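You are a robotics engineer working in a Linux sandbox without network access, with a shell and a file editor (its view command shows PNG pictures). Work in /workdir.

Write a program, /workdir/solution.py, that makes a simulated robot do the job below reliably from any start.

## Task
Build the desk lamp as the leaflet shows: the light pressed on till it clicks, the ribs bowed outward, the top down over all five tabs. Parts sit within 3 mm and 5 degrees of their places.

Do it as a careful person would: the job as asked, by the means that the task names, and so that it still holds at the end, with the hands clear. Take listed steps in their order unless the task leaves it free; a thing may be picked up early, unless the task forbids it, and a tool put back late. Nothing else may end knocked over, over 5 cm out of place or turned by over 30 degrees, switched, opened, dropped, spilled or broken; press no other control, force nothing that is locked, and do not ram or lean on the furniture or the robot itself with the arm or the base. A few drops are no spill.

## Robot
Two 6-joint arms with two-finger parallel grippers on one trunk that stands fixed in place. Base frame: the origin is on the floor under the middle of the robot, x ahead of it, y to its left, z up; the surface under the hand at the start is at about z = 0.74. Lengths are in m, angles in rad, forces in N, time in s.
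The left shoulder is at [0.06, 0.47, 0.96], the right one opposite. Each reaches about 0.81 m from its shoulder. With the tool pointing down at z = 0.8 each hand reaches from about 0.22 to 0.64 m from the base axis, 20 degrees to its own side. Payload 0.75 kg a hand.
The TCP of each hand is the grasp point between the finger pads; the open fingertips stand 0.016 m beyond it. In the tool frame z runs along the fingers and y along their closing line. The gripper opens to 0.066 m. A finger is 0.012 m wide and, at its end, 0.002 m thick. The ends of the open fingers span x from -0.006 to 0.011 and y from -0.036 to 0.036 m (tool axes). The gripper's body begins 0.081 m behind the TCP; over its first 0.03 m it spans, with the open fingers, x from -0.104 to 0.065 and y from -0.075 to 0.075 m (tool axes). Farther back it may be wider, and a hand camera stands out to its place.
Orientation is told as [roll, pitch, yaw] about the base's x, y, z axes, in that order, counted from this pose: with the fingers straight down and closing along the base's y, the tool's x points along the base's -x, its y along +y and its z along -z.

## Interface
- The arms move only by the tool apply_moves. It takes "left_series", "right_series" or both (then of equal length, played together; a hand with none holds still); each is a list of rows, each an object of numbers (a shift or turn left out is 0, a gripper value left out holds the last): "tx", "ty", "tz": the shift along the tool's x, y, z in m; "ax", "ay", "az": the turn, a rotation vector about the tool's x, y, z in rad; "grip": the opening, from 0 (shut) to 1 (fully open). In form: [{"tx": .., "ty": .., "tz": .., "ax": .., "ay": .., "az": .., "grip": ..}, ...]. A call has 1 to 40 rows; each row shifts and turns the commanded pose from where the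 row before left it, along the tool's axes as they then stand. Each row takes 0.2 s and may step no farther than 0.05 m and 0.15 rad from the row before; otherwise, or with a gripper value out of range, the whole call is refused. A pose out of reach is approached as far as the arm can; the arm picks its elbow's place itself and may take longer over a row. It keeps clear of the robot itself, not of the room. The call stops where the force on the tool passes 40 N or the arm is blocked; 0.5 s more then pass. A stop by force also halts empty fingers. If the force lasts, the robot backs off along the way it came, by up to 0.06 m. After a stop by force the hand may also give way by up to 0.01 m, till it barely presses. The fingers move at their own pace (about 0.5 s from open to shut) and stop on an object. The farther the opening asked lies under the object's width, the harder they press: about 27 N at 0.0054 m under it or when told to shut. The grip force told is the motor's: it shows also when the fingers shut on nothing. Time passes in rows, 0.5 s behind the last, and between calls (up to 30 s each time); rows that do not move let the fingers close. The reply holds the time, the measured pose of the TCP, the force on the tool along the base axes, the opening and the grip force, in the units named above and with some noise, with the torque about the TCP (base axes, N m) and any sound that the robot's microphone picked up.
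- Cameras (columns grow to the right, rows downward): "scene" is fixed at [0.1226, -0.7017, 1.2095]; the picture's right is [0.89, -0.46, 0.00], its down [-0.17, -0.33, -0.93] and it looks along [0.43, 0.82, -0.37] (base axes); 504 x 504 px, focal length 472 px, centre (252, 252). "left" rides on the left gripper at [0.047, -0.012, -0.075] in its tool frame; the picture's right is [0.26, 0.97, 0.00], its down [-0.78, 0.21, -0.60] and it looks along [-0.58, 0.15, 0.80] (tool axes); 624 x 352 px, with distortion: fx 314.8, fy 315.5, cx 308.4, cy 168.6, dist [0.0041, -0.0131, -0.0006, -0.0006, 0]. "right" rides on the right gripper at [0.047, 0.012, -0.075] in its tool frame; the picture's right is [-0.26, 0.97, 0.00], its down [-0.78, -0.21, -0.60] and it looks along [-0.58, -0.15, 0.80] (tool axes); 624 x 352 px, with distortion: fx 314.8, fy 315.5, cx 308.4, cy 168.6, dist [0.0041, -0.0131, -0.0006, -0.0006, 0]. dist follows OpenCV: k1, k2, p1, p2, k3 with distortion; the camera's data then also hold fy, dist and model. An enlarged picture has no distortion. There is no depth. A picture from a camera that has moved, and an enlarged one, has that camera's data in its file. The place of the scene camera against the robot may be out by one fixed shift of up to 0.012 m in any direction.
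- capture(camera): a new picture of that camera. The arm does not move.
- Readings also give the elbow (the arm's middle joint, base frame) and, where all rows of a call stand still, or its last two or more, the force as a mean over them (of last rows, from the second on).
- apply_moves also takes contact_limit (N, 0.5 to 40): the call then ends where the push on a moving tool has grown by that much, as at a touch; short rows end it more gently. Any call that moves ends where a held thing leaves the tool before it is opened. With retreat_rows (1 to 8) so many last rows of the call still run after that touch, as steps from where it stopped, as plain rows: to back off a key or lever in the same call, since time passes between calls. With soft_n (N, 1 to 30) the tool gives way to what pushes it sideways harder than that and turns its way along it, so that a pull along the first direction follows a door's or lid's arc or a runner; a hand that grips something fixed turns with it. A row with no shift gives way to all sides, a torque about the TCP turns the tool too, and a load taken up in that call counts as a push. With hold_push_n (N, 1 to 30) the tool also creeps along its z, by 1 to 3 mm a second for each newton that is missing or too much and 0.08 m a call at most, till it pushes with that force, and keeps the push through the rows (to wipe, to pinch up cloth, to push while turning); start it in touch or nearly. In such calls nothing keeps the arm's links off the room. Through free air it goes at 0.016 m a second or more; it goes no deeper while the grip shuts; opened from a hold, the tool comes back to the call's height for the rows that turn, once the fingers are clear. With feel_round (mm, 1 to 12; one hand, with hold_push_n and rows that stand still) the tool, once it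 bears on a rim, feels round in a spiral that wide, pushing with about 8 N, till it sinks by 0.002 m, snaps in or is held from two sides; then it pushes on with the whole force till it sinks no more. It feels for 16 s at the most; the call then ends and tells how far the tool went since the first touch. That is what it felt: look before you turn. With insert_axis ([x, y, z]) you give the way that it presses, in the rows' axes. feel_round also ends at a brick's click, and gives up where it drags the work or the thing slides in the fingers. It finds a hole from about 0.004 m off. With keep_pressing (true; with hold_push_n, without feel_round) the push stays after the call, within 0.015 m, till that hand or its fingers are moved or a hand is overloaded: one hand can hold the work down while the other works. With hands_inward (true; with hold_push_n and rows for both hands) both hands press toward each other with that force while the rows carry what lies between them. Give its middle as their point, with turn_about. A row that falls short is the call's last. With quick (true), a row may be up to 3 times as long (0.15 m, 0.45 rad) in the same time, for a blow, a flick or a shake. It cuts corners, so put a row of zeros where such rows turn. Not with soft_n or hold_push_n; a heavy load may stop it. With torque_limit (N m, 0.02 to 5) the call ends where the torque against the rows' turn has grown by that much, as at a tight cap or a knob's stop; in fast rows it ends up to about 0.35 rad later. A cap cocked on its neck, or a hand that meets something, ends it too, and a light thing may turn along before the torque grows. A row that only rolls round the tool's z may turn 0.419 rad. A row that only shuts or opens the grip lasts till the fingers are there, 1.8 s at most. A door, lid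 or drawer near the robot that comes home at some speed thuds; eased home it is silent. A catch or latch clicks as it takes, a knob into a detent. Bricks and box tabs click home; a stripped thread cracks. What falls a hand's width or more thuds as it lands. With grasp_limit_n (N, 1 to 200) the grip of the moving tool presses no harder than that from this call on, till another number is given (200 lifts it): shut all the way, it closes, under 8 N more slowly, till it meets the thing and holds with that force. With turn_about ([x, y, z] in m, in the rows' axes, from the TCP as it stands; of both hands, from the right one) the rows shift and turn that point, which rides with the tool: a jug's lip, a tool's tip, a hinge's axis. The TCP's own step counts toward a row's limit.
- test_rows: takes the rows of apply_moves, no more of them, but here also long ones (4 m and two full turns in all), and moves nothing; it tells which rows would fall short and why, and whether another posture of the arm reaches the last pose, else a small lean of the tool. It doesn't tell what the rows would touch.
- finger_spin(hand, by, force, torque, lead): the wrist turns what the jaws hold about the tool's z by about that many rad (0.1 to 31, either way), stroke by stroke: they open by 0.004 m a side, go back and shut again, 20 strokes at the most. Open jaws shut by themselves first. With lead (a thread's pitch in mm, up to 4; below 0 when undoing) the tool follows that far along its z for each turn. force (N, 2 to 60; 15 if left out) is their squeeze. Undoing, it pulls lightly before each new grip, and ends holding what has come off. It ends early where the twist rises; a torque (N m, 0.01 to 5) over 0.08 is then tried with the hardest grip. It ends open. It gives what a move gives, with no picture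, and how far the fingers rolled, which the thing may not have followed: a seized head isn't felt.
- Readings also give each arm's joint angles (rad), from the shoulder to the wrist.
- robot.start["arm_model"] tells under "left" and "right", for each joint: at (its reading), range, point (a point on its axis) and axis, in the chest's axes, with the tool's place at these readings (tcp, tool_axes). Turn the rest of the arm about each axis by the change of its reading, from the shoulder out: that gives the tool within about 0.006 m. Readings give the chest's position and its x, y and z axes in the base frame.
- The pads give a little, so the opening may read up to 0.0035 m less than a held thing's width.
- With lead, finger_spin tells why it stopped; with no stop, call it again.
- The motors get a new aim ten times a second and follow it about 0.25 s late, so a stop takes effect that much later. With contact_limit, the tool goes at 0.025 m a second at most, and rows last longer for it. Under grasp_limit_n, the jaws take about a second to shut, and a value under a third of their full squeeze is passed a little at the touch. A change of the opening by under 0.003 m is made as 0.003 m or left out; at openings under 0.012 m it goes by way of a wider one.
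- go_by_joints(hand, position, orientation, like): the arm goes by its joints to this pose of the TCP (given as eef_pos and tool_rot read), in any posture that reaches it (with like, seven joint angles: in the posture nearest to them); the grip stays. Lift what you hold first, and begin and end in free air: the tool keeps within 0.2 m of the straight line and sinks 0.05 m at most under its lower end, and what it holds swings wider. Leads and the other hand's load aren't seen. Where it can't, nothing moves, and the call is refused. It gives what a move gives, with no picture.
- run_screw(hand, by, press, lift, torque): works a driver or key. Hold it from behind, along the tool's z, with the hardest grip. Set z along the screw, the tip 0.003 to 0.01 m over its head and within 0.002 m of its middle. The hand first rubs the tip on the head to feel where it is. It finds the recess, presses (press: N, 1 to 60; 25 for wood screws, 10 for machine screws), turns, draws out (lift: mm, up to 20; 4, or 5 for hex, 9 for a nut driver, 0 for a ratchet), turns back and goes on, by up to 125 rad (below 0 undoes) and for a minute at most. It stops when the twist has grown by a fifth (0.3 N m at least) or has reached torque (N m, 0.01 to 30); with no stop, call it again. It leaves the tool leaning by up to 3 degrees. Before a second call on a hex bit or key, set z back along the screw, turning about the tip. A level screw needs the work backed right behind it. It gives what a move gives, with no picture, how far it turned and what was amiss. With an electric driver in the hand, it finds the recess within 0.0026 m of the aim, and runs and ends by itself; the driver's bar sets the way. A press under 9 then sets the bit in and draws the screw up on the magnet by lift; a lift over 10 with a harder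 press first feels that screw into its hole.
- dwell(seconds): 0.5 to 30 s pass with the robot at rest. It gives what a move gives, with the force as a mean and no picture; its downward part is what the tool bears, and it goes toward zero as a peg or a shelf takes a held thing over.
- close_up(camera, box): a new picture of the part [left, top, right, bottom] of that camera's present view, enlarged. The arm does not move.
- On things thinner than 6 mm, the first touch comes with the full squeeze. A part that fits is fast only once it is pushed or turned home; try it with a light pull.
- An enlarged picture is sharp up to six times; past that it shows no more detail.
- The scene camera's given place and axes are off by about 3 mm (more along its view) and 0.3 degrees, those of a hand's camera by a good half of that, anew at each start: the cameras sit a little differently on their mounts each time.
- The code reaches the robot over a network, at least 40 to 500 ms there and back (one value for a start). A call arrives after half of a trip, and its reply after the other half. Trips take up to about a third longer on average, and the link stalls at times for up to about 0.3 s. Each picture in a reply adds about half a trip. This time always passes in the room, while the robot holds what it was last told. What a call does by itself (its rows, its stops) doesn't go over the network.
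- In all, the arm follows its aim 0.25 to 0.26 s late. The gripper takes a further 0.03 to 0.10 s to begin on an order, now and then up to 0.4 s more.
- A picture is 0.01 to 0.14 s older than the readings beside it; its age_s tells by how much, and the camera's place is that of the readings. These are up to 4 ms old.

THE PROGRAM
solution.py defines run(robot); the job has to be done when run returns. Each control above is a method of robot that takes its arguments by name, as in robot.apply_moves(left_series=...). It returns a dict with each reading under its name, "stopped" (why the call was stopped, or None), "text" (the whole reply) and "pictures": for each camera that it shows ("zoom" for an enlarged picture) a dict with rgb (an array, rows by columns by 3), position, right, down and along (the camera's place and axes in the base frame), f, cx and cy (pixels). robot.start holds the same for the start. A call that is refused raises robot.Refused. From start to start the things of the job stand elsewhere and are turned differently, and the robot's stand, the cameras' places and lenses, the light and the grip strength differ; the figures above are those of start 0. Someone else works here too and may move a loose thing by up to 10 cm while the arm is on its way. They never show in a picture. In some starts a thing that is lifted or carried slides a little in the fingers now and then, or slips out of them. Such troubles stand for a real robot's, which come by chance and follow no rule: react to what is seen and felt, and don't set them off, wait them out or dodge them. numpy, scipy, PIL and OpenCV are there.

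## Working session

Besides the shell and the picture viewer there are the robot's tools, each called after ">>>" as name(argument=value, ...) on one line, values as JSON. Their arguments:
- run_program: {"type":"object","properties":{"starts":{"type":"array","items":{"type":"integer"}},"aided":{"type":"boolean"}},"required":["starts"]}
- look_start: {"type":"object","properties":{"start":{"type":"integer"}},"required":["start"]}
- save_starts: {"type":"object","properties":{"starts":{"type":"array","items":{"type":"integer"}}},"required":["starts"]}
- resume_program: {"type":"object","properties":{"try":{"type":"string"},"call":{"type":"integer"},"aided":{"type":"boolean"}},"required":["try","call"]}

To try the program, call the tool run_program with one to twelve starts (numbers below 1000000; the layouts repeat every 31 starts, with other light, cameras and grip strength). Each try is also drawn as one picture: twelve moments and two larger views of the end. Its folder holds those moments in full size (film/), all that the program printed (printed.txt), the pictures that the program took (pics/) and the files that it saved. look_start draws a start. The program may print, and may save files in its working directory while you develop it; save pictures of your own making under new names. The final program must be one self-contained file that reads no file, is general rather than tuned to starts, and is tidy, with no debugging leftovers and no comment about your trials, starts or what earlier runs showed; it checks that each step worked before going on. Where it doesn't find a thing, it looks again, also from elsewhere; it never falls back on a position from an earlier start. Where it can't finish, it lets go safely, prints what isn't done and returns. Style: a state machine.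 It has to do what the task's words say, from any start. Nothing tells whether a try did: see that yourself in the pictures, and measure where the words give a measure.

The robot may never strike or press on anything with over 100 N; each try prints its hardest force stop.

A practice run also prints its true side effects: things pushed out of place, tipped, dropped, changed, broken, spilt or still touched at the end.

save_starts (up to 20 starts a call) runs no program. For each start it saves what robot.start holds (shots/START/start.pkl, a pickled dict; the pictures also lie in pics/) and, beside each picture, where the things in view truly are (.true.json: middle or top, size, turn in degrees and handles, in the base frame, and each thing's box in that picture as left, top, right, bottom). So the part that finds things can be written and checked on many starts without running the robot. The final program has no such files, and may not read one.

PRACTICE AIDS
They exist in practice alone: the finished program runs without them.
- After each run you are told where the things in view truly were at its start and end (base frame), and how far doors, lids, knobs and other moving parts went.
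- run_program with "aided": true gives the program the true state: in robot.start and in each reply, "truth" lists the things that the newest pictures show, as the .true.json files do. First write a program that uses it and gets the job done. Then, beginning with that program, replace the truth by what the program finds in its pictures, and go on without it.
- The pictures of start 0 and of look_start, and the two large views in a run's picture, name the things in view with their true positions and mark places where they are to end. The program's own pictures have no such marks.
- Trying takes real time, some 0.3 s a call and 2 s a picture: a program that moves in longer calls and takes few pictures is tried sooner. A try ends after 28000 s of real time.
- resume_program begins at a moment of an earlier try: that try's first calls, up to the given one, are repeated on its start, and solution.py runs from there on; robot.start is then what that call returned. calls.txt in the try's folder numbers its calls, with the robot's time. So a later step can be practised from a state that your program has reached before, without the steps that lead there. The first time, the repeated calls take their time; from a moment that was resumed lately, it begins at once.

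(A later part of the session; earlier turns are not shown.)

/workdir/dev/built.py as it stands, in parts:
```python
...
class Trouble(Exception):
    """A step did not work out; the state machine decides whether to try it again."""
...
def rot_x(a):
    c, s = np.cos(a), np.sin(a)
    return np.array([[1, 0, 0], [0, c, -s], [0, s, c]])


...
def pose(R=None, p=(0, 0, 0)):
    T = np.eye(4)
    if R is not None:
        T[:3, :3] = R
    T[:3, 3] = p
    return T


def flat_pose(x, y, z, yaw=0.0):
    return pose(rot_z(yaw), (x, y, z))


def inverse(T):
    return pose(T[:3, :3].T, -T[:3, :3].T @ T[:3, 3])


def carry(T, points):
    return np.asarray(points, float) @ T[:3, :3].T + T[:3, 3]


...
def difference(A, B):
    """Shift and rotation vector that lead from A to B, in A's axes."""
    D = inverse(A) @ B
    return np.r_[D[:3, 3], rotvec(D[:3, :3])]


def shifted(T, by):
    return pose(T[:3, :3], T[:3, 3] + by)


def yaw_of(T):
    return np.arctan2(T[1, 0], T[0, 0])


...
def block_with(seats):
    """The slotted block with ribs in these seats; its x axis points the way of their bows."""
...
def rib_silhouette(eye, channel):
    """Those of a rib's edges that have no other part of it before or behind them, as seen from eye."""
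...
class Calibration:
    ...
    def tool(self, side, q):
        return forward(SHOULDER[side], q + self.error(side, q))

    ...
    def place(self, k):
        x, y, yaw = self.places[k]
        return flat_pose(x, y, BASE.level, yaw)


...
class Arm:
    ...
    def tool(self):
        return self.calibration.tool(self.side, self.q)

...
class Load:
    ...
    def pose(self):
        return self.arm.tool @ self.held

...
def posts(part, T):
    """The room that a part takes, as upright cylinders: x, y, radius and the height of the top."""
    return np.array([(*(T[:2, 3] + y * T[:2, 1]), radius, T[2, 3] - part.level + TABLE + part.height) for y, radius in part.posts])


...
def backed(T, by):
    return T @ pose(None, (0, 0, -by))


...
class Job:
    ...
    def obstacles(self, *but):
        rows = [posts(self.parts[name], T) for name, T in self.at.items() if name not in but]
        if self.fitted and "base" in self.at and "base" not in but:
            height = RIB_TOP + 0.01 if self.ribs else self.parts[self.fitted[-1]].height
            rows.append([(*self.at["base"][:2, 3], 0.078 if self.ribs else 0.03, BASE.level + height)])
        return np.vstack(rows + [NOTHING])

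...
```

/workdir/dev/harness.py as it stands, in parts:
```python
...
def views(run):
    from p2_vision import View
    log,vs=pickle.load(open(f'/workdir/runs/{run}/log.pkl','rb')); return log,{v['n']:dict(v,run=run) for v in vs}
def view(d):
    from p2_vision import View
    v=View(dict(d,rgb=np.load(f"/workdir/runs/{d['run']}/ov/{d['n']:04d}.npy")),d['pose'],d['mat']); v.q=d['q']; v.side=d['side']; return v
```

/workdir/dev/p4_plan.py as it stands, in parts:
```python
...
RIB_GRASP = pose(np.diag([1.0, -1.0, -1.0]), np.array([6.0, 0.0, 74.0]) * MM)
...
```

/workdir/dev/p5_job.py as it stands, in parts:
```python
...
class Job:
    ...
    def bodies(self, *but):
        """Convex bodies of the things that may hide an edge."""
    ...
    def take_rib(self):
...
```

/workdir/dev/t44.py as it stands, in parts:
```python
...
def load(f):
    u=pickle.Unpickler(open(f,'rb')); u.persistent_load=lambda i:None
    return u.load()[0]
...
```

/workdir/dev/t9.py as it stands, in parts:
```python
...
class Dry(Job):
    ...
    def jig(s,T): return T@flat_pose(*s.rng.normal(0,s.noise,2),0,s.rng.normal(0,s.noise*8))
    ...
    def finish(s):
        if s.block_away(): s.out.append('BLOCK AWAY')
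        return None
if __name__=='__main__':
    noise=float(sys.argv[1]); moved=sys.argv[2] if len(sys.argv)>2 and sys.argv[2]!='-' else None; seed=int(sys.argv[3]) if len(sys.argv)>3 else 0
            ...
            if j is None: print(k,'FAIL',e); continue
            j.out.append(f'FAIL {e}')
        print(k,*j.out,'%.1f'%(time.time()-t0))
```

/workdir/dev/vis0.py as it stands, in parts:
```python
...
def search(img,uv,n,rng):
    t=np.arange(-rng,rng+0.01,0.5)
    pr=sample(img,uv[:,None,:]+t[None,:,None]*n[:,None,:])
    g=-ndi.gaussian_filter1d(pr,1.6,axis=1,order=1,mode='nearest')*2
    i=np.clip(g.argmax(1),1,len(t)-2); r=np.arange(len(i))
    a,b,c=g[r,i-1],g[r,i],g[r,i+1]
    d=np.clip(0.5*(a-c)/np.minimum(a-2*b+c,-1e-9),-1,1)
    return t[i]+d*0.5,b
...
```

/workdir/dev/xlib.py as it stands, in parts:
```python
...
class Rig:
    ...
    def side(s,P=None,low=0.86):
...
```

```bash
cd /workdir/dev; cat p2_vision.py
```

```text
from p1_core import *  # DBG


# ---------------------------------------------------------------- pictures

OTHER, MAT, WALNUT, PLYWOOD, ORANGE, YELLOW, WHITE, DARK, OUTSIDE = range(9)
REDNESS, YELLOWNESS, PALENESS = (1.0, -0.5, -0.5), (0.5, 0.5, -1.0), (0.3, -1.0, 0.7)
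BLONDNESS = (-0.7, 1.5, -0.5)      # tells plywood from walnut and from the tube
DARKNESS = (-0.3, -0.3, -0.4)
USUAL_MAT = np.array([165.0, 180.0, 146.0])


def grow(mask, by):
    return cv2.distanceTransform((~mask).astype(np.uint8), cv2.DIST_L2, 3) <= by


def mat_colour(rgb):
    """The colour of the green mat, which serves as the grey card; None if little of it shows."""
    pixels = rgb[::3, ::3].reshape(-1, 3)
    green = (pixels[:, 1] > 1.02 * pixels[:, 0]) & (pixels[:, 1] > 1.1 * pixels[:, 2]) & (pixels[:, 1] > 90)
    return np.median(pixels[green], axis=0) if green.mean() > 0.15 else None


class View:
    """A picture with its camera's pose and its pixels sorted into colour classes."""

    def __init__(self, data, camera, mat):
        self.pose = camera
        self.focal = np.array([data["f"], data.get("fy", data["f"])])
        self.centre = np.array([data["cx"], data["cy"]])
        self.dist = data.get("dist", np.zeros(5))
        self.colour = (data["rgb"].astype(np.float32) + 4) / np.float32(mat + 4)
        self.size = np.array(self.colour.shape[1::-1])
        smooth = cv2.GaussianBlur(self.colour, (0, 0), 1.0)
        u, v = np.log(smooth[..., 0] / smooth[..., 1]), np.log(smooth[..., 2] / smooth[..., 1])
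        w, light = u + 0.45 * v, smooth.max(axis=2)
        self.labels = np.select(
            [(light < 0.34) & (u < 0.3), (abs(u - 0.02) < 0.09) & (abs(v) < 0.065), (v < -0.24) & (w < 0.09),
             (v < -0.78 * u) & (u > 0.38), (v < -0.55), w > 0.28, (u > 0.21) & (v < -0.12),
             (v > 0.05) & (u > 0.05) & (u < 0.22) & (light > 0.6)],
            [DARK, MAT, YELLOW, ORANGE, YELLOW, WALNUT, PLYWOOD, WHITE], OTHER).astype(np.uint8)
        thick = ~grow(self.labels != DARK, 0.02 * data["f"])
        self.hidden = grow(thick, 0.035 * data["f"]) & grow(self.labels == DARK, 0.008 * data["f"])

    def pixels(self, points):
        """Pixel places of points given in the camera's frame."""
        depth = np.maximum(points[..., 2], 1e-3)
        x, y = np.clip(points[..., 0] / depth, -3, 3), np.clip(points[..., 1] / depth, -3, 3)
        k1, k2, p1, p2, _ = self.dist
        r2 = np.minimum(x * x + y * y, 1.6)
        gain = 1 + r2 * (k1 + r2 * k2)
        bent = np.stack([x * gain + 2 * p1 * x * y + p2 * (r2 + 2 * x * x),
                         y * gain + 2 * p2 * x * y + p1 * (r2 + 2 * y * y)], axis=-1)
        return bent * self.focal + self.centre

    def project(self, points):
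        return self.pixels(carry(inverse(self.pose), points))

    def read(self, image, uv, outside):
        inside = ((uv >= 0) & (uv < self.size)).all(axis=-1)
        index = np.clip(uv, 0, self.size - 1).astype(int)
        return np.where(inside, image[index[..., 1], index[..., 0]], outside)

    def classes(self, points):
        return self.read(self.labels, self.project(points), OUTSIDE)

    def cover(self, bodies, margin=1.5 * MM):
        """The pixels behind the fingers and behind these convex bodies (sets of corner points)."""
        mask = self.hidden.astype(np.uint8)
        for corners in bodies:
            hull = cv2.convexHull(np.round(self.project(corners)).astype(np.int32))
            width = 2 * margin * self.focal[0] / norm(corners.mean(axis=0) - self.pose[:3, 3])
            cv2.fillConvexPoly(mask, hull, 1)
            cv2.polylines(mask, [hull], True, 1, int(width) + 1)
        return mask.astype(bool)


# ---------------------------------------------------------------- models of the parts

def ring(radius, z=0.0, count=16):
    a = np.arange(count) * 2 * np.pi / count
    return np.c_[radius * np.cos(a), radius * np.sin(a), np.full(count, z)] * MM


def rectangle(x0, x1, y0, y1, z=0.0):
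    return np.array([[x0, y0, z], [x1, y0, z], [x1, y1, z], [x0, y1, z]]) * MM


def along_outline(corners, spacing):
    """Points along a closed outline, with the direction of the side that each lies on."""
    points, tangents = [], []
    for a, b in zip(corners, np.roll(corners, -1, axis=0)):
        n = max(1, round(norm(b - a) / spacing))
        points += [a + (b - a) * (k + 0.5) / n for k in range(n)]
        tangents += [unit(b - a)] * n
    return np.array(points), np.array(tangents)


def edge_rows(points, tangents, one, other, channel, always=False):
    """Edge samples: place, direction, the normals of the two faces that meet, colour weights, and
    whether the edge shows always or only where it is part of the silhouette."""
    parts = [np.broadcast_to(x, points.shape) for x in (points, tangents, one, other, channel)]
    return np.c_[np.hstack(parts), np.full(len(points), float(always))]


def solid_edges(corners, depth, channel, spacing=3 * MM, bottom=True):
    """The edges of a flat outline (counter-clockwise) that is drawn down by depth."""
    points, tangents = along_outline(corners, spacing)
    outward = np.cross(tangents, UP)
    rows = [edge_rows(points, tangents, outward, UP, channel)]
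    if bottom:
        rows.append(edge_rows(points - UP * depth, tangents, outward, -UP, channel))
    sides = np.cross(unit(np.roll(corners, -1, axis=0) - corners), UP)
    for drop in np.arange(0.7 * spacing, depth - 0.5 * spacing, spacing):
        rows.append(edge_rows(corners - UP * drop, UP, sides, np.roll(sides, 1, axis=0), channel))
    return np.vstack(rows)


def turned_edges(profile, channel, count=48):
    """The rims of a round solid whose profile is given as radius and height, from the bottom up."""
    outward = unit(ring(1, 0, count))
    slopes = unit(np.diff(np.array(profile, float), axis=0))
    faces = [-UP] + [outward * up - UP * out for out, up in slopes] + [UP]
    return np.vstack([edge_rows(ring(radius, z, count), np.cross(UP, outward), below, above, channel)
                      for (radius, z), below, above in zip(profile, faces, faces[1:])])


def marking_edges(corners, channel, spacing=2 * MM):
    """The edges of a patch on a face; the channel is higher inside than around it."""
    points, tangents = along_outline(corners, spacing)
    outward = np.cross(tangents, UP)
    return edge_rows(points, tangents, outward, outward, channel, always=True)


def placed_edges(rows, T):
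    turned = [rows[:, k:k + 3] @ T[:3, :3].T for k in (3, 6, 9)]
    return np.hstack([carry(T, rows[:, :3])] + turned + [rows[:, 12:]])


def slot_edges(inner, outer, width):
    rows = marking_edges(rectangle(inner, outer, -width / 2, width / 2), np.negative(REDNESS))
    return np.vstack([placed_edges(rows, flat_pose(0, 0, 0, k * FIFTH)) for k in range(5)])


def slot_points(*radii):
    return np.vstack([ring(r, 0, 5) for r in radii])


def spread_over(poses, points):
    return np.einsum("nij,kj->nki", poses[:, :3, :3], points) + poses[:, None, :3, 3]


class Probes:
    """Points of a part and around it, each with what its colour class counts for."""

    def __init__(self, *groups):
        self.points = np.vstack([points for points, *_ in groups])
        tables = []
        for points, weight, wanted, covering in groups:
            table = np.full(OUTSIDE + 1, -1.0)
            table[[DARK, OUTSIDE, *covering]] = 0
            table[list(wanted)] = 1
            tables.append(np.tile(table * weight / len(points), (len(points), 1)))
        self.table = np.vstack(tables) / sum(weight for _, weight, *_ in groups)

    def score(self, view, poses):
        return self.table[np.arange(len(self.points)), view.classes(spread_over(poses, self.points))].sum(axis=1)


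class Part:
    def __init__(self, name, level, radius, height, colour, probes, edges, period=0.0, slots=None, posts=None):
        self.name = name
        self.level = TABLE + level * MM      # height of its origin when it stands on the table
        self.radius, self.height = radius * MM, height * MM
        self.colour, self.probes, self.edges = colour, probes, edges
        self.period, self.slots = period, slots    # the turn after which it looks the same; points in its slots
        self.posts = np.array(posts or [(0, radius)]) * MM      # upright cylinders that hold it, as y and radius
        self.middle = UP * (height / 2 - level) * MM
        self.hull = np.vstack([ring(radius, z - level, 24) for z in (0, height)])


FIFTH = 2 * np.pi / 5
SLOT_RADIUS = 48 * MM
RIB_BODY, RIB_TAB, RIB_TOP = 115.5 * MM, 15.5 * MM, 127.5 * MM
RIB_PITCH = 46 * MM
UPRIGHT = pose(rot_x(np.pi / 2))


def rib_outline():
    t = np.linspace(0, 1, 13)
    bow = np.c_[15 - 7 * t + 17 * np.sin(np.pi * t ** 0.7), 115.5 * t]
    top = [(2, 115.5), (2, 124.5), (0, 127.5), (-8, 127.5), (-10, 124.5), (-10, 115.5), (-16, 115.5)]
    foot = [(-16, 0), (-12, 0), (-12, -14.5), (-11, -15.5), (11, -15.5), (12, -14.5), (12, 0)]
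    outline = np.vstack([bow, top, foot])
    return np.c_[outline, np.full(len(outline), 2.0)] * MM


RIB_EDGES = placed_edges(solid_edges(rib_outline(), 4 * MM, REDNESS), UPRIGHT)
RIB_FINE_EDGES = placed_edges(np.vstack([solid_edges(rib_outline(), 4 * MM, REDNESS, MM)] + [
    row for row in solid_edges(rib_outline(), 4 * MM, REDNESS, 0.15 * MM) if row[5]]), UPRIGHT)
RIB_CORNERS = carry(UPRIGHT, np.vstack([rib_outline(), rib_outline() - 4 * MM * UP]))
RIB_PIECES = [RIB_CORNERS[keep] for keep in (RIB_CORNERS[:, 2] > -MM, (RIB_CORNERS[:, 2] < MM) & (abs(RIB_CORNERS[:, 0]) < 13 * MM))]
RIB_FACE = np.array([(x, 0, z) for x, z in ((-8, 30), (18, 30), (-8, 65), (18, 65), (-8, 100), (8, 100), (-4, 121))]) * MM
RIB_TAB_TOP = np.array([(x, y, 127.5) for x in (-7, -4, -1) for y in (-1.5, 0, 1.5)]) * MM
RIB_SHOULDER = np.array([(x, y, 115.5) for x in np.linspace(2.3, 7.7, 5) for y in (-1.2, 0, 1.2)]) * MM
RIB_BY_SHOULDER = np.array([(x, y, z) for d in (0.4, 1.4, 2.4) for x, z in ((8 + 0.3 * d, 115.5 - d), (2, 115.5 + d))
                            for y in (-1.2, 0, 1.2)]) * MM
RIB_END = np.array([(9.9, 110.5), (8, 115.5), (2, 115.5), (2, 120), (2, 124.5), (0, 127.5), (-8, 127.5)])
RIB_END_LINES = np.array([np.linspace(a, b, 10)[1:-1] for a, b in chain(
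    (((x0, y, z0), (x1, y, z1)) for (x0, z0), (x1, z1) in zip(RIB_END, RIB_END[1:]) for y in (-2, 2)),
    (((x, -2, z), (x, 2, z)) for x, z in RIB_END[[1, 2, 4, 5, 6]]))]) * MM
SLOT = rectangle(-12.2, 12.2, -2.15, 2.15)
SLOT_EDGES = marking_edges(SLOT, DARKNESS, 0.4 * MM)
RIB_SEATS = [flat_pose(0, k * RIB_PITCH, 0) for k in range(-2, 3)]
STANDING = (PLYWOOD, ORANGE, OTHER)

BASE = Part("base", 25, 72, 33, (WALNUT,),
            Probes((ring(65, 0, 24), 3, (WALNUT,), STANDING), (ring(87, -12, 24), 3, (MAT,), STANDING),
                   (ring(4, 8, 6), 1, (YELLOW, ORANGE, WHITE), (PLYWOOD, OTHER))),
            np.vstack([solid_edges(ring(72, 0, 120), 0, REDNESS, bottom=False), slot_edges(36.2, 60.3, 3.9)]),
            FIFTH, slot_points(39, 45, 51, 57))
TOP_RIM = solid_edges(ring(60, 0, 120), 6 * MM, REDNESS)
TOP = Part("top", 6, 60, 26, (WALNUT,),
           Probes((ring(55, 0, 24), 3, (WALNUT,), STANDING), (ring(67, -3, 24), 3, (MAT,), STANDING),
                  (ring(4, 12, 6), 1, (WALNUT,), ())),
           np.vstack([TOP_RIM, slot_edges(37.8, 50.5, 4.45)]),
           FIFTH, slot_points(40, 44, 48))
PUCK = Part("light", 0, 24.5, 27, (YELLOW,),
            Probes((ring(10, 25, 8), 2, (YELLOW,), ()), (ring(20.5, 22, 12), 1, (WHITE,), (OTHER,)),
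                   (ring(37, 12, 12), 1, (MAT,), STANDING + (WALNUT,))),
            np.vstack([marking_edges(ring(16.05, 22.1, 48), YELLOWNESS),
                       turned_edges(((24.5, 0), (24.5, 18.4), (20.8, 22.1)), PALENESS)[48:]]))
TUBE = Part("tube", 0, 28, 111, (ORANGE,),
            Probes((np.vstack([ring(25.5, 111, 12), ring(23, 55, 8), ring(23, 5, 12)]), 2, (ORANGE,), (WALNUT,)),
                   (np.vstack([ring(35, 111, 16), ring(35, 0, 16)]), 2, (MAT,), STANDING + (WALNUT, WHITE))),
            solid_edges(ring(28, 111, 72), 111 * MM, REDNESS))
LYING = UPRIGHT @ pose(None, -TUBE.middle)      # the tube's own frame in that of the fallen tube
FALLEN_TUBE = Part("tube", 28, 62, 56, (ORANGE,),
                   Probes((carry(LYING, np.vstack([ring(22, z, 8) for z in (6, 39, 72, 105)])), 2, (ORANGE,), (WALNUT,)),
                          (along_outline(rectangle(-42, 42, -74, 74), 14 * MM)[0], 2, (MAT,), STANDING[::2] + (WALNUT, WHITE))),
                   placed_edges(TUBE.edges, LYING), np.pi, posts=[(y, 32) for y in range(-40, 41, 20)])


def block_with(seats):
    """The slotted block with ribs in these seats; its x axis points the way of their bows."""
    groups = [(along_outline(rectangle(-24, 24, -109, 109), 16 * MM)[0], 1, (WALNUT,), STANDING),
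              (along_outline(rectangle(-41, 41, -126, 126, -10), 16 * MM)[0], 1, (MAT,), STANDING)]
    groups += [(carry(RIB_SEATS[k], RIB_FACE), 0.2, (PLYWOOD,), (OTHER, ORANGE)) for k in seats]
    rib, slot = RIB_EDGES[RIB_EDGES[:, 2] > MM], marking_edges(SLOT, np.negative(REDNESS))
    edges = [marking_edges(rectangle(-30, 30, -115, 115), REDNESS, 3 * MM)]
    edges += [placed_edges(rib if k in seats else slot, T) for k, T in enumerate(RIB_SEATS)]
    return Part("block", 20, 119, 148 if seats else 20, (WALNUT, PLYWOOD), Probes(*groups), np.vstack(edges),
                2 * np.pi if seats else np.pi, posts=[(y, 39) for y in range(-90, 91, 30)])


def finger_edges(near_y):
    """The outline of the open fingers' ends as a hand's camera sees it, in the tool's frame."""
    rows = []
    for y, outline in ((near_y, ((-3.4, -10), (-1.2, 15.1), (9.5, 14.6), (15.2, -10))),
                       (-near_y, ((-7.2, -10), (-1.8, 15.9), (8.5, 15.9), (16.4, -10)))):
        corners = np.array([(x * MM, y, z * MM) for x, z in outline])
        for a, b, outward in zip(corners, corners[1:], ((-1, 0, 0), UP, (1, 0, 0))):
            rows.append(edge_rows(np.linspace(a, b, 16)[2:-2], unit(b - a), outward, outward, DARKNESS, always=True))
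    return np.vstack(rows)


def rib_silhouette(eye, channel):
    """Those of a rib's edges that have no other part of it before or behind them, as seen from eye."""
    rows = RIB_FINE_EDGES.copy()
    rows[:, 12:15] = channel
    sight = rows[:, :3] + 0.15 * MM * (rows[:, 6:9] + rows[:, 9:12]) - eye
    ways = (np.linspace(-2, 2, 21)[:, None] * MM - eye[1]) / sight[:, 1]
    x, _, z = np.moveaxis(eye + sight * ways[..., None], -1, 0) / MM
    face = cv2.fillPoly(np.zeros((1600, 600), np.uint8), [np.int32(rib_outline()[:, :2] / MM * 10 + 200)], 1)
    return rows[~face[np.int32(z * 10 + 200).clip(0, 1599), np.int32(x * 10 + 200).clip(0, 599)].any(axis=0)]


def clear_of_ribs(rows, eye, seats):
    """Those of the block's edges that have no other rib before or behind them, as seen from eye."""
    for k in seats:
        y, sight = RIB_SEATS[k][1, 3], rows[:, :3] - eye
        x, _, z = (eye + sight * ((y - eye[1]) / sight[:, 1])[:, None]).T / MM
        rows = rows[(abs(x - 6) > 25) | (abs(z - 65) > 66) | (abs(rows[:, 1] - y) < 3 * MM)]
    return rows


# ---------------------------------------------------------------- finding and measuring

def grid_poses(xs, ys, z, yaws=(0.0,)):
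    x, y, yaw = (a.ravel() for a in np.meshgrid(xs, ys, yaws))
    poses = np.tile(np.eye(4), (len(x), 1, 1))
    poses[:, 0, 0] = poses[:, 1, 1] = np.cos(yaw)
    poses[:, 0, 1], poses[:, 1, 0] = -np.sin(yaw), np.sin(yaw)
    poses[:, :3, 3] = np.c_[x, y, np.full(len(x), z)]
    return poses


def best_pose(view, probes, poses):
    """The best-scoring pose; of several that score alike, the middle one."""
    scores = np.concatenate([probes.score(view, poses[k:k + 4000]) for k in range(0, len(poses), 4000)])
    best = poses[scores.argmax()]
    alike = poses[(scores > scores.max() - 0.02) & (norm(poses[:, :3, 3] - best[:3, 3]) < 0.015)]
    alike = alike[alike[:, :3, 0] @ best[:3, 0] > 0.98]
    return flat_pose(*alike[:, :3, 3].mean(axis=0), yaw_of(alike.mean(axis=0))), scores.max()


def spot(view, part, near=(0.47, 0.15), span=(0.3, 0.62), level=None):
    """Where the part most likely stands upright in this view, and how well it matches (1 at best)."""
    level = part.level if level is None else level
    step = min(part.radius / 6, 8 * MM)
    cells = grid_poses(*(c + np.arange(-s, s + step / 2, step) for c, s in zip(near, span)), level)
    likely = grow(np.isin(view.labels, part.colour), 0.03 * view.focal[0])
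    cells = cells[view.read(likely, view.project(cells[:, :3, 3] + UP * 0.01), False)]
    if not len(cells):
        return None, -1.0
    coarse, fine = [0.0], np.zeros(1)
    if part.period and part.slots is None:
        coarse, fine = np.arange(0, part.period, 0.12), np.arange(-4, 5) * 0.02
    T, _ = best_pose(view, part.probes, np.vstack([cells @ flat_pose(0, 0, 0, yaw) for yaw in coarse]))
    shifts = np.linspace(-step, step, 9)
    T, score = best_pose(view, part.probes, grid_poses(T[0, 3] + shifts, T[1, 3] + shifts, level, yaw_of(T) + fine))
    if part.slots is not None:
        shifts = np.arange(-4, 5) * MM
        poses = grid_poses(T[0, 3] + shifts, T[1, 3] + shifts, level, np.arange(0, part.period, 0.025))
        redness = cv2.GaussianBlur(view.colour @ np.float32(REDNESS), (0, 0), 1.0)
        redness[view.hidden] = usual = np.median(view.read(redness, view.project(carry(T, ring(45))), 0.3))
        T = poses[view.read(redness, view.project(spread_over(poses, part.slots)), usual).sum(axis=1).argmin()]
    return T, score


def find_edges(view, rows, T, reach, hidden):
    """Seeks the model's visible edges across their direction, up to reach pixels off.
    Returns the samples found, their normals and places in the picture, and how many were sought."""
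    eye = inverse(T)[:3, 3] - rows[:, :3]
    one, other = (eye * rows[:, 6:9]).sum(axis=1), (eye * rows[:, 9:12]).sum(axis=1)
    shown = (one * other < 0) | (rows[:, 15] > 0)
    rows, outward = rows[shown], (abs(other)[:, None] * rows[:, 6:9] + abs(one)[:, None] * rows[:, 9:12])[shown]
    outward[rows[:, 15] > 0] = rows[rows[:, 15] > 0, 6:9]
    uv = view.pixels(carry(T, rows[:, :3]))
    normals = unit(view.pixels(carry(T, rows[:, :3] + 1e-4 * rows[:, 3:6])) - uv)[:, ::-1] * (1, -1)
    normals *= np.sign(((view.pixels(carry(T, rows[:, :3] + 1e-4 * unit(outward))) - uv) * normals).sum(axis=1))[:, None]
    blur = max(0.8, view.focal[0] / 1200)
    steps = np.arange(-reach - 2 * blur, reach + 2 * blur + 0.01, 0.5)
    lines = uv[:, None] + steps[:, None] * normals[:, None]
    free = ~view.read(hidden, lines[:, abs(steps) <= 3], True).any(axis=1)
    rows, uv, normals, lines = rows[free], uv[free], normals[free], lines[free]
    if not len(rows):
        return rows, normals, uv, 0
    grid = np.float32(lines - 0.5)
    profiles = cv2.remap(view.colour, grid[..., 0], grid[..., 1], cv2.INTER_LINEAR, borderMode=cv2.BORDER_REPLICATE)
    slopes = -ndimage.gaussian_filter1d((profiles * rows[:, None, 12:15]).sum(axis=2), 2 * blur, order=1, mode="nearest")
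    slopes *= 2 * blur * ~view.read(hidden, lines, True)
    peak = (slopes * np.exp(-0.5 * (steps / (1.5 * reach)) ** 2) * (abs(steps) <= reach)).argmax(axis=1)
    a, b, c = (slopes[np.arange(len(peak)), np.clip(peak + k, 0, len(steps) - 1)] for k in (-1, 0, 1))
    offsets = steps[peak] + 0.25 * (a - c) / np.minimum(a - 2 * b + c, -1e-9)
    found = (b > 0.012) & (b >= a) & (b >= c)
    return rows[found], normals[found], (uv + offsets[:, None] * normals)[found], len(rows)


def fit(view, rows, guess, spread, reach=4 * MM, bodies=(), start=None):
    """Fits an edge model's pose. spread is how far it may lie from guess, as shifts and turns in
    its own axes. Returns the pose, the share of its visible edges that match, and their number."""
    hidden = view.cover(bodies)
    prior = inverse(view.pose) @ guess
    T = prior if start is None else inverse(view.pose) @ start
    scale = view.focal[0] / norm(carry(T, rows[:, :3].mean(axis=0)))
    noise = max(0.7, 0.2 * MM * scale)
    reach = max(reach * scale, 3 * noise)
    for reach in np.r_[reach, np.geomspace(reach, 3 * noise, 5)]:
        found, normals, places, sought = find_edges(view, rows, T, reach, hidden)
        if len(found) < 8:
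            return guess, 0.0, 0

        def misses(pose_):
            return ((view.pixels(carry(pose_, found[:, :3])) - places) * normals).sum(axis=1)

        for width in np.geomspace(reach, max(reach / 4, noise), 4):
            miss = misses(T)
            slopes = np.stack([(misses(T @ motion(d)) - miss) * 1e5 for d in np.eye(6) * 1e-5], axis=1)
            weights = 1 / (1 + (miss / width) ** 2) / noise
            system = np.vstack([slopes * weights[:, None], np.diag(1 / np.asarray(spread))])
            T = T @ motion(-np.linalg.lstsq(system, np.r_[miss * weights, difference(prior, T) / spread], rcond=None)[0])
    matched = int((abs(misses(T)) < 1.5 * noise).sum())
    view.debug = getattr(view, "debug", []) + [(places, misses(T), view.pixels(carry(T, found[:, :3])), found, normals)]  # DBG
    return view.pose @ T, matched / sought, matched


def fit_rib(view, guess, about, spread, reach, lowest=-1.0):
    """Fits a rib's outline, from that height of it up; spread counts at the point that it turns about."""
    rows = rib_silhouette(carry(inverse(guess), view.pose[:3, 3]), BLONDNESS)
    pivot = pose(None, carry(inverse(guess), about))
    rows = placed_edges(rows[(rows[:, 2] > lowest) & (rows[:, 2] < 0.1)], inverse(pivot))
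    T, share, _ = fit(view, rows, guess @ pivot, spread, reach)
    return T @ inverse(pivot), share


def find_shoulder(view, T, slides):
    """A held rib's pose, slid along its length till the steps of its upper end lie on edges of the
    picture, and its shoulder in the shade that the hand casts there; and how well that matches."""
    shifts = np.array([(0, y, z) for z in slides for y in np.arange(-2.4, 2.5, 0.2) * MM])
    shades = np.log(cv2.GaussianBlur(view.colour, (0, 0), 1.0))
    gradient = np.stack(np.gradient(shades, axis=(1, 0)), axis=-1)

    def seen(image, points):
        uv = view.project(carry(T, points + shifts[:, None]))
        column, row = np.moveaxis(np.clip(uv, 0, view.size - 1).astype(int), -1, 0)
        return image[row, column], (uv < view.size - 1).all(axis=(1, 2))

    shade = seen(shades, RIB_BY_SHOULDER)[0].mean(axis=(1, 2)) - seen(shades, RIB_SHOULDER)[0].mean(axis=(1, 2))
    scores = 2 * shade - abs(shifts[:, 2]) / 0.05
    for line in RIB_END_LINES:
        first, last = view.project(carry(T, line[[0, -1]] - 5 * MM * UP))
        slopes, shown = seen(gradient, line)
        contrast = norm(np.median(slopes @ (unit(last - first)[::-1] * (1, -1)), axis=1))
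        scores += shown * (np.tanh(contrast / 0.06) - 0.7)
    return T @ pose(None, shifts[scores.argmax()] * UP), scores.max()


def find_held_rib(view, guess, pads, spread, lowest):
    """A held rib's pose in a whole view. It may have slid far between the pads, down sooner than up."""
    results = []
    for slide in (0, -6, -12, -18, 6):
        T = guess @ pose(None, slide * MM * UP)
        for reach, span in ((8, 3), (5, 3), (3, 2), (2, 2)):
            T, match = find_shoulder(view, T, np.arange(-span, span, 0.2) * MM)
            T, share = fit_rib(view, T, pads, spread, reach * MM, lowest)
        up = (carry(inverse(guess), pads) - carry(inverse(T), pads))[2] / MM
        results.append((match + 5 * share - max(-0.03 * up, 0.4 * (up - 3)), T))
    view.shade = np.array([r[0] for r in results])  # DBG
    return max(results, key=lambda result: result[0])[1]


def shows_tab(view, T):
    """Whether the pale end of a rib that stands about at T shows against the top around it."""
    places = carry(T, RIB_TAB_TOP + np.arange(-10, 11)[:, None, None] * (0, MM, 0))
    across = view.read(view.colour[..., 1], view.project(places), 0.0).mean(axis=1)
    view.ratio = across[7:14].max() / np.median(across)  # DBG
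    return across[7:14].max() > 1.22 * np.median(across)
```

```bash
cd /workdir/dev; cat > t60.py <<'E'
"""dry run of the planning on all layouts, with someone moving a part and slips"""
import os; os.environ['OMP_NUM_THREADS']='1'; os.environ['OPENBLAS_NUM_THREADS']='1'
import sys; sys.path.insert(0,'/workdir/dev')
from t9 import *
from multiprocessing import Pool
class Dry2(Dry):
    def __init__(s,th,rng,noise,slip):
        Dry.__init__(s,th,rng,noise); s.unchecked=None
        s.target=rng.choice(['base','base','light','tube','top','lampbase']); s.skip=rng.integers(0,2) if rng.random()<0.3 else 0
        s.slip=rng.choice(['base','tube','tube','top']) if slip else None; s.start=dict(s.at)
    def someone(s,name,key=None):
        if s.target!=(key or name): return
        if s.skip: s.skip-=1; return
        s.target=None; rng=s.rng; p=s.parts[name]
        for _ in range(200):
            a=rng.uniform(0,2*np.pi); T=shifted(s.at[name],rng.uniform(0.04,0.1)*np.array([np.cos(a),np.sin(a),0]))@flat_pose(0,0,0,rng.normal(0,0.2))
            if gap(posts(p,T),s.obstacles(name))>-0.004 and 0.235<T[0,3]-p.radius and T[0,3]+p.radius<0.72 and -0.4<T[1,3]<0.68 and T[0,3]<max(0.66,s.at[name][0,3]):
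                s.at[name]=T; s.out.append(f'[{name}@{T[:2,3]}]'); raise Trouble('moved')
    def take(s,arm,name,turn,lean,by=None):
        s.someone(name); return Dry.take(s,arm,name,turn,lean,by)
    def drop(s,place):
        name=s.load.name
        if s.slip!=name or s.rng.random()<0.4: return
        s.slip=None
        for _ in range(50):
            u=s.rng.uniform(0,1)**2; p=s.load.origin[:3,3]*(1-u)+place[:3,3]*u+np.r_[s.rng.normal(0,0.015,2),0]
            part=FALLEN_TUBE if name=='tube' and s.rng.random()<0.5 else s.parts[name]
            T=flat_pose(*p[:2],part.level,s.rng.uniform(0,7))
            if gap(posts(part,T),s.obstacles())>0.0:
                s.parts[name]=part; s.at[name]=T; s.load=None; s.out.append(f'[{"fell" if part is FALLEN_TUBE else "drop"} {name}@{T[:2,3]}]'); raise Trouble('slip')
    def put_down(s,place): s.drop(place); Dry.put_down(s,place)
    def press_light(s):
        s.someone('base','lampbase'); s.drop(s.at['base']); s.fitted.append(s.load.name); s.out.pop(); s.load=None; return s.decide
    def set_round(s):
        s.drop(s.at['base']); s.fitted.append(s.load.name); s.out.pop(); s.load=None; return s.decide
    def view_from_above(s,*a): pass
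    def close_in(s,arm,name,*a): s.out.append('right:'+arm.side[0]); arm.tool=s.at[name]; return s.at[name]
    def survey(s):
        for n in s.at: s.at[n]=s.jig(s.at[n])
        return s.decide
    def recover(s):
        if s.load: s.at[s.load.name]=s.load.origin; s.load=None
        return s.survey
def one(a):
    k,seed=a; t0=time.time(); j=Dry2(L[k],np.random.default_rng([k,seed]),0.002,seed%2); st=j.decide; n=0; ok=True
    while st is not None:
        n+=1
        try: st=st()
        except Trouble as e:
            if str(e) not in('moved','slip'): j.out.append(f'FAIL {e}'); j.troubles+=1; ok=None
            st=j.recover
        if n>=60: j.out=j.out[:12]+['LOOP']; ok=False; break
        if j.troubles>1: ok=False; break
    if 'BLOCK AWAY' in j.out: ok=False
    return k,seed,ok,j.out,time.time()-t0
if __name__=='__main__':
    if sys.argv[1]=='list': jobs=[tuple(map(int,x.split(','))) for x in sys.argv[2:]]
    else: jobs=[(k,seed) for seed in range(int(sys.argv[1]),int(sys.argv[2])) for k in L if 'slotted block' in L[k]]
    bad=0
    with Pool(2) as P:
        for k,seed,ok,out,t in P.imap_unordered(one,jobs):
            bad+=ok is False
            if ok is not True or sys.argv[1]=='list': print(f'{k},{seed}',ok,*out,'%.0fs'%t,flush=True)
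    print('bad',bad,'of',len(jobs))
E
python3 - <<'E'
import pickle
L=pickle.load(open('/workdir/dev/layouts.pkl','rb')); print([k for k in L if 'slotted block' not in L[k]])
E
time python3 t60.py 0 4
```

```text
[17, 18, 28]
24,1 False top:l(0,0.0)> base:l(0,0.0) [light@[ 0.32 -0.02]] tube:l(0.3,0.8) [drop tube@[ 0.52 -0.11]] tube:r(0,0.3)> K BLOCK AWAY 10s
19,2 False top:l(0,0.0)> base:l(0,0.3) light:l(-0.3,0.5)> light:l(0,0.0) [base@[0.5 0.2]] FAIL the hands cannot get at the light FAIL the hands cannot get at the light 4s
bad 2 of 112
real	1m20.798s
user	2m32.749s
sys	0m0.208s
```

```bash
cd /workdir/dev; python3 - <<'E'
import pickle,glob,sys,numpy as np
sys.path.insert(0,'.')
from p5_job import *
L=pickle.load(open('layouts.pkl','rb'))
for k,run in ((17,'059_start110'),(18,'059_start111'),(28,'058_start90')):
    f=sorted(glob.glob(f'../runs/{run}/ck_*_decide.pkl'))[0]
    u=pickle.Unpickler(open(f,'rb')); u.persistent_load=lambda i:None
    job=u.load()[0]; T=job.at['block']; print(k,T[:3,3],np.degrees(yaw_of(T))+90-360)
    L[k]['slotted block']={'centre':[T[0,3]-0.004,T[1,3]-0.004,0.75],'yaw':np.degrees(yaw_of(T))+90}
pickle.dump(L,open('layouts.pkl','wb'))
E
nohup python3 t60.py 4 44 > t60.out 2>&1 &
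sleep 570; cat t60.out
```

```text
17 [ 0.55533333 -0.26066667  0.76      ] -105.62478819032356
18 [ 0.5828 -0.2736  0.76  ] -442.9865646678378
28 [ 0.49488889 -0.1         0.76      ] -97.4772520511317
15,5 False tube:l(0,0.0) [drop tube@[0.42 0.3 ]] tube:l(0,0.0)> base:l(0,0.0) light:l(0,0.5)> light:l(0.3,0.0) [base@[0.46 0.19]] FAIL the hands cannot get at the light FAIL the hands cannot get at the light 8s
18,5 False tube:l(0,0.0)> light:l(0,0.0)> base:l(-0.45,0.5) light:l(0,0.0) [base@[0.33 0.2 ]] tube:l(0,0.0)> FAIL the hands cannot get at the light FAIL the hands cannot get at the light 8s
24,9 False [top@[0.34 0.38]] base:l(0,0.0) light:l(0,0.3)> tube:l(0.3,0.8)> K top:l(1.7,0.0) [drop top@[0.36 0.39]] BLOCK AWAY 2s
17,10 None base:l(0,0.0) light:l(0,0.5)> light:l(0,0.0) [base@[0.46 0.2 ]] FAIL the hands cannot get at the light light:l(-0.6,0.0)> base:l(0,0.0) K K 6s
1,12 False top:l(0,0.0)> base:l(0,0.3) K [light@[0.64 0.02]] FAIL the hands cannot get at the light FAIL the hands cannot get at the light 107s
26,13 False base:l(0,0.3) light:l(0,0.5)> tube:l(0,0.65) [fell tube@[0.65 0.06]] FAIL the hands cannot get at the tube FAIL the hands cannot get at the tube 2s
1,14 False top:l(0,0.0)> [base@[0.56 0.05]] FAIL the hands cannot get at the light FAIL the hands cannot get at the light 4s
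10,17 False light:l(0,0.0)> [base@[0.65 0.04]] top:l(0,0.0) [drop top@[0.43 0.39]] FAIL the hands cannot get at the base FAIL the hands cannot get at the base 10s
```

```bash
cd /workdir/runs; python3 - <<'E'
import glob,re,numpy as np
np.set_printoptions(precision=1,suppress=True,linewidth=200)
rows=[];names=[]
for f in sorted(glob.glob('05[1-9]_*/notes.txt')):
    c=[np.array(re.search(r'\[(.*)\]',l).group(1).split(),float) for l in open(f) if 'creep right' in l]
    for k in range(0,len(c)-4,5): rows.append(c[k:k+5]); names.append(f)
R=np.array(rows); print(R.shape)
for k in range(5): print(k,'mean',R[:,k].mean(0),'sd',R[:,k].std(0),'|y| pct',np.percentile(abs(R[:,k,1]),[50,80,90,95,100]))
for i in np.argsort(-abs(R[:,3:,1]).max(1))[:14]: print(names[i][:12],*R[i])
E
cat /workdir/dev/t60.out | tail -n +9
```

```text
(97, 5, 3)
0 mean [ 1.2 -0.5  0.4] sd [1.4 1.5 0.7] |y| pct [1.4 2.1 2.6 2.9 3.5]
1 mean [-0.4 -0.2 -0.2] sd [1.2 1.3 0.8] |y| pct [0.7 1.6 2.2 3.1 4.1]
2 mean [-0.2 -0.2 -0.2] sd [1.2 1.2 0.6] |y| pct [0.8 1.5 1.8 2.1 4. ]
3 mean [-0.2 -0.1  0. ] sd [1.1 1.  0.7] |y| pct [0.7 1.1 1.7 2.2 3.4]
4 mean [-0.  -0.2 -0.2] sd [1.6 1.4 1.2] |y| pct [0.8 1.5 1.9 2.2 8.7]
059_start96/ [2.4 2.  1.7] [-0.2 -0.2 -0.4] [-0.2  0.5 -0.5] [-1.4 -3.4 -0.7] [-11.3  -8.7  -9.1]
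053_start76/ [ 1.  -2.9 -0.7] [-2.2  1.8 -0.2] [ 2.  -1.4  0.4] [-0.7 -0.6 -1. ] [-0.6  3.5 -0.7]
058_start94/ [4.6 3.1 2.3] [-1.4 -0.3 -1.3] [-0.2 -0.8 -0.4] [-1.2 -2.9 -0.4] [-0.1  0.3  0.6]
059_start96/ [1.5 2.3 1.3] [0.4 0.5 0.9] [ 0.5 -1.2 -1.2] [-1.5 -2.6 -1.5] [ 1.5 -1.2  0.2]
059_start97/ [ 2.2 -1.8  1.7] [-2.4  0.1 -0.9] [-0.7 -1.1 -0.4] [ 0.6  2.4 -0.3] [2.2 0.5 0.1]
053_start76/ [3.1 0.7 0.3] [-0.9  0.2 -2.5] [0.6 1.2 1.2] [0.8 0.5 1.4] [-0.4 -2.3 -0.3]
059_start111 [4.2 0.6 1.1] [-1.3  0.3 -1.4] [-0.8  0.4  0.1] [0.8 1.  2.4] [-1.4 -2.3 -3.4]
057_start64/ [3.5 0.9 0.3] [-1.6 -0.3 -0.9] [-0.8 -2.7 -0.7] [-0.5 -0.4 -0.2] [-1.   2.2 -0.3]
058_start87/ [ 0.7 -0.5  0.4] [-0.5 -0.7  0.6] [-0.2 -0.  -0.7] [1.3 1.1 0.8] [-0.  -2.2 -0.7]
057_start73/ [ 0.5 -2.1 -0.1] [1.1 1.7 1. ] [-1.2 -0.1 -0.7] [-0.8 -2.2  0.3] [-0.3 -0.2 -0.7]
059_start97/ [-0.7 -0.8  0.7] [-1.4 -1.6 -0.9] [ 2.4 -1.4  0.5] [-1.5  2.2  0.3] [-0.1  1.7  0. ]
052_start61/ [ 0.8 -0.9  0.9] [ 0.4 -0.7 -0. ] [-0.5  0.5 -0.3] [0.5 1.5 0.6] [-0.2 -2.2 -0.7]
053_start80/ [ 1.4 -0.2 -1. ] [-0.1  0.5  1. ] [ 0.   0.8 -0.9] [0.4 1.  1.3] [ 0.  -2.1 -1.1]
059_start103 [-0.9  0.2  0.8] [ 0.8 -0.6 -0.6] [-1.4  0.9 -0.1] [1.2 1.1 0.4] [-1.7 -2.1 -0.2]
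```

```bash
cd /workdir/runs; python3 - <<'E'
import glob,re,numpy as np
np.set_printoptions(precision=2,suppress=True,linewidth=200)
rows=[]
for f in sorted(glob.glob('05[1-9]_*/notes.txt')):
    for l in open(f):
        m=re.match(r'(\d+)\|\d+   rib (\S+) (\d+) \[(.*)\] \[(.*)\]',l)
        if m: rows.append((float(m[2]),int(m[3]),f[:12],m[1],np.array(m[4].split(),float),np.array(m[5].split(),float)))
print(len(rows)); rows.sort(key=lambda r:r[0])
for r in rows[:14]: print(*r)
print(np.percentile([r[1] for r in rows],[0,1,5,50]))
D=np.array([np.r_[r[4],r[5]] for r in rows]); print(np.percentile(abs(D),[50,95,99,100],axis=0))
E
cat /workdir/dev/t60.out | tail -n +9
```

```text
239
0.0 0 059_start96/ 391 [0. 0. 0.] [0. 0. 0.]
0.0 0 059_start96/ 420 [0. 0. 0.] [0. 0. 0.]
0.521 25 058_start88/ 343 [ 0.42 -1.02 -0.05] [-0.   -0.03  0.03]
0.537 29 058_start91/ 332 [ 1.26  1.26 -0.16] [-0.06  0.06  0.2 ]
0.543 51 058_start89/ 280 [ 0.02  0.02 -1.28] [-0.19  0.25  0.15]
0.547 47 058_start89/ 365 [ 0.98  0.16 -1.09] [-0.25  0.12  0.28]
0.558 43 059_start101 376 [ 0.24  0.95 -0.93] [-0.13  0.19  0.64]
0.571 44 057_start66/ 260 [ 1.27 -0.27 -0.72] [0.07 0.   0.22]
0.573 47 059_start100 386 [ 0.79  0.15 -1.18] [-0.13  0.33  0.32]
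0.577 45 058_start92/ 341 [ 0.9   0.51 -0.52] [-0.06  0.02  0.37]
0.579 44 057_start66/ 320 [ 1.9  0.6 -0.9] [0.09 0.01 0.29]
0.582 46 058_start91/ 302 [ 1.49  1.38 -0.79] [0.1  0.17 0.37]
0.583 42 059_start95/ 315 [ 0.5  -0.1  -0.61] [-0.03  0.11  0.36]
0.584 45 058_start85/ 324 [ 1.04 -0.18 -0.73] [-0.18  0.08  0.12]
[ 0.   26.52 42.   51.  ]
[[0.59 0.4  0.74 0.11 0.12 0.18]
 [1.51 1.42 1.18 0.32 0.33 0.55]
 [2.   1.76 1.36 0.41 0.44 0.74]
 [2.9  2.7  1.9  2.7  0.51 1.19]]
```

```bash
cd /workdir/dev; cat > t61.py <<'E'
import os; os.environ['OMP_NUM_THREADS']='1'
import sys,glob,re,pickle; sys.path.insert(0,'/workdir/dev')
from p5_job import *
import harness,dbg
np.set_printoptions(precision=2,suppress=True,linewidth=200)
def cases(runs):
    for f in runs:
        run=f.split('/')[-2]; ns=[int(m[1]) for l in open(f) if (m:=re.match(r'(\d+)\|\d+   rib ',l))]
        if not ns: continue
        log,vs=harness.views(run)
        for n in ns:
            ck=[c for c in sorted(glob.glob(f'/workdir/runs/{run}/ck_*take_rib.pkl')) if int(c.split('ck_')[1][:4])<n][-1]
            u=pickle.Unpickler(open(ck,'rb')); u.persistent_load=lambda i:None; job=u.load()[0]
            job.parts={"base": BASE, "light": PUCK, "tube": TUBE, "top": TOP, "block": block_with(job.seats)}
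            v=harness.view(vs[n]); tool=job.calibration.tool('left',v.q); g=tool@inverse(backed(RIB_GRASP,0.082)); g=flat_pose(*g[:3,3],yaw_of(g))
            yield run,n,job,v,g
def measure(job,view,guess):
    spread = np.array([4 * MM, 4 * MM, 1.5 * MM, 0.02, 0.01, 0.02])
    behind = job.bodies("block") + [carry(job.at["base"], BASE.hull)]
    return [fit(view, RIB_EDGES[RIB_EDGES[:, 2] > MM], guess@pose(rot_x(lean)), spread, 5 * MM, behind) for lean in (0,0.08,-0.08,0.16,-0.16)]
def measure2(job,view,guess):
    spread = np.array([4 * MM, 4 * MM, 3 * MM, 0.03, 0.03, 0.02]); out=[]
    for lean in (0,0.08,-0.08,0.16,-0.16):
        T=guess@pose(rot_x(lean)); rows=rib_silhouette(carry(inverse(T), view.pose[:3, 3]), BLONDNESS)
        out.append(fit(view, rows[rows[:,2]>MM], T, spread, 5 * MM))
    return out
if __name__=='__main__':
  for run,n,job,v,g in cases(sorted(glob.glob('/workdir/runs/'+sys.argv[1]+'/notes.txt'))):
    for f in (measure,measure2):
        r=f(job,v,g); b=max(r,key=lambda x:x[2]); d=difference(g,b[0])
        print(run,n,np.array([x[1] for x in r]),[x[2] for x in r],d[:3]/MM,d[3:]/DEG)
E
python3 t61.py 059_start96; cat t60.out | tail -n +9
```

```text
059_start96 260 [0.67 0.49 0.16 0.   0.  ] [50, 39, 12, 0, 0] [ 1.17  1.36 -1.1 ] [0.02 0.24 1.13]
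059_start96 260 [0.37 0.08 0.   0.06 0.  ] [94, 26, 0, 15, 0] [1.32 1.38 0.04] [-0.01 -0.19  0.79]
059_start96 293 [0.71 0.   0.14 0.   0.  ] [55, 0, 11, 0, 0] [-1.48  3.35 -0.03] [ 0.06  0.01 -0.29]
059_start96 293 [0.39 0.07 0.16 0.05 0.08] [81, 23, 33, 13, 17] [ 9.41  3.93 -0.03] [-1.41  3.5  -0.97]
059_start96 323 [0.65 0.62 0.07 0.   0.  ] [50, 47, 5, 0, 0] [ 0.97 -1.37 -1.04] [-0.11  0.21 -0.23]
059_start96 323 [0.38 0.13 0.   0.07 0.12] [90, 40, 0, 15, 20] [-0.54 -1.38 -1.13] [-1.33  7.58 -0.43]
059_start96 353 [0.64 0.47 0.   0.   0.  ] [47, 38, 0, 0, 0] [ 1.9   0.03 -1.05] [-0.16  0.24  0.82]
059_start96 353 [0.37 0.   0.   0.09 0.14] [97, 0, 0, 21, 39] [ 0.87 -0.06 -0.04] [-0.1  -0.56  0.34]
059_start96 391 [0.   0.65 0.   0.67 0.  ] [0, 31, 0, 33, 0] [ 3.42 -0.32 -1.21] [ 5.01 -0.36  0.74]
059_start96 391 [0.03 0.55 0.08 0.54 0.  ] [8, 137, 23, 137, 0] [ 3.37 -0.25 -2.62] [ 5.22 -0.57  0.38]
059_start96 420 [0.69 0.69 0.   0.67 0.  ] [34, 34, 0, 32, 0] [ 1.6  -0.87 -0.  ] [4.36 0.29 0.77]
059_start96 420 [0.   0.55 0.1  0.54 0.  ] [0, 141, 25, 143, 0] [ 3.04  0.27 -1.85] [ 5.13 -0.52  0.5 ]
059_start96 451 [0.7  0.57 0.16 0.04 0.  ] [39, 31, 9, 2, 0] [-1.1   0.05 -0.28] [-0.17  0.16  0.16]
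059_start96 451 [0.66 0.43 0.19 0.07 0.  ] [177, 113, 50, 15, 0] [-1.35  0.01 -2.99] [-0.05  0.   -0.17]
```

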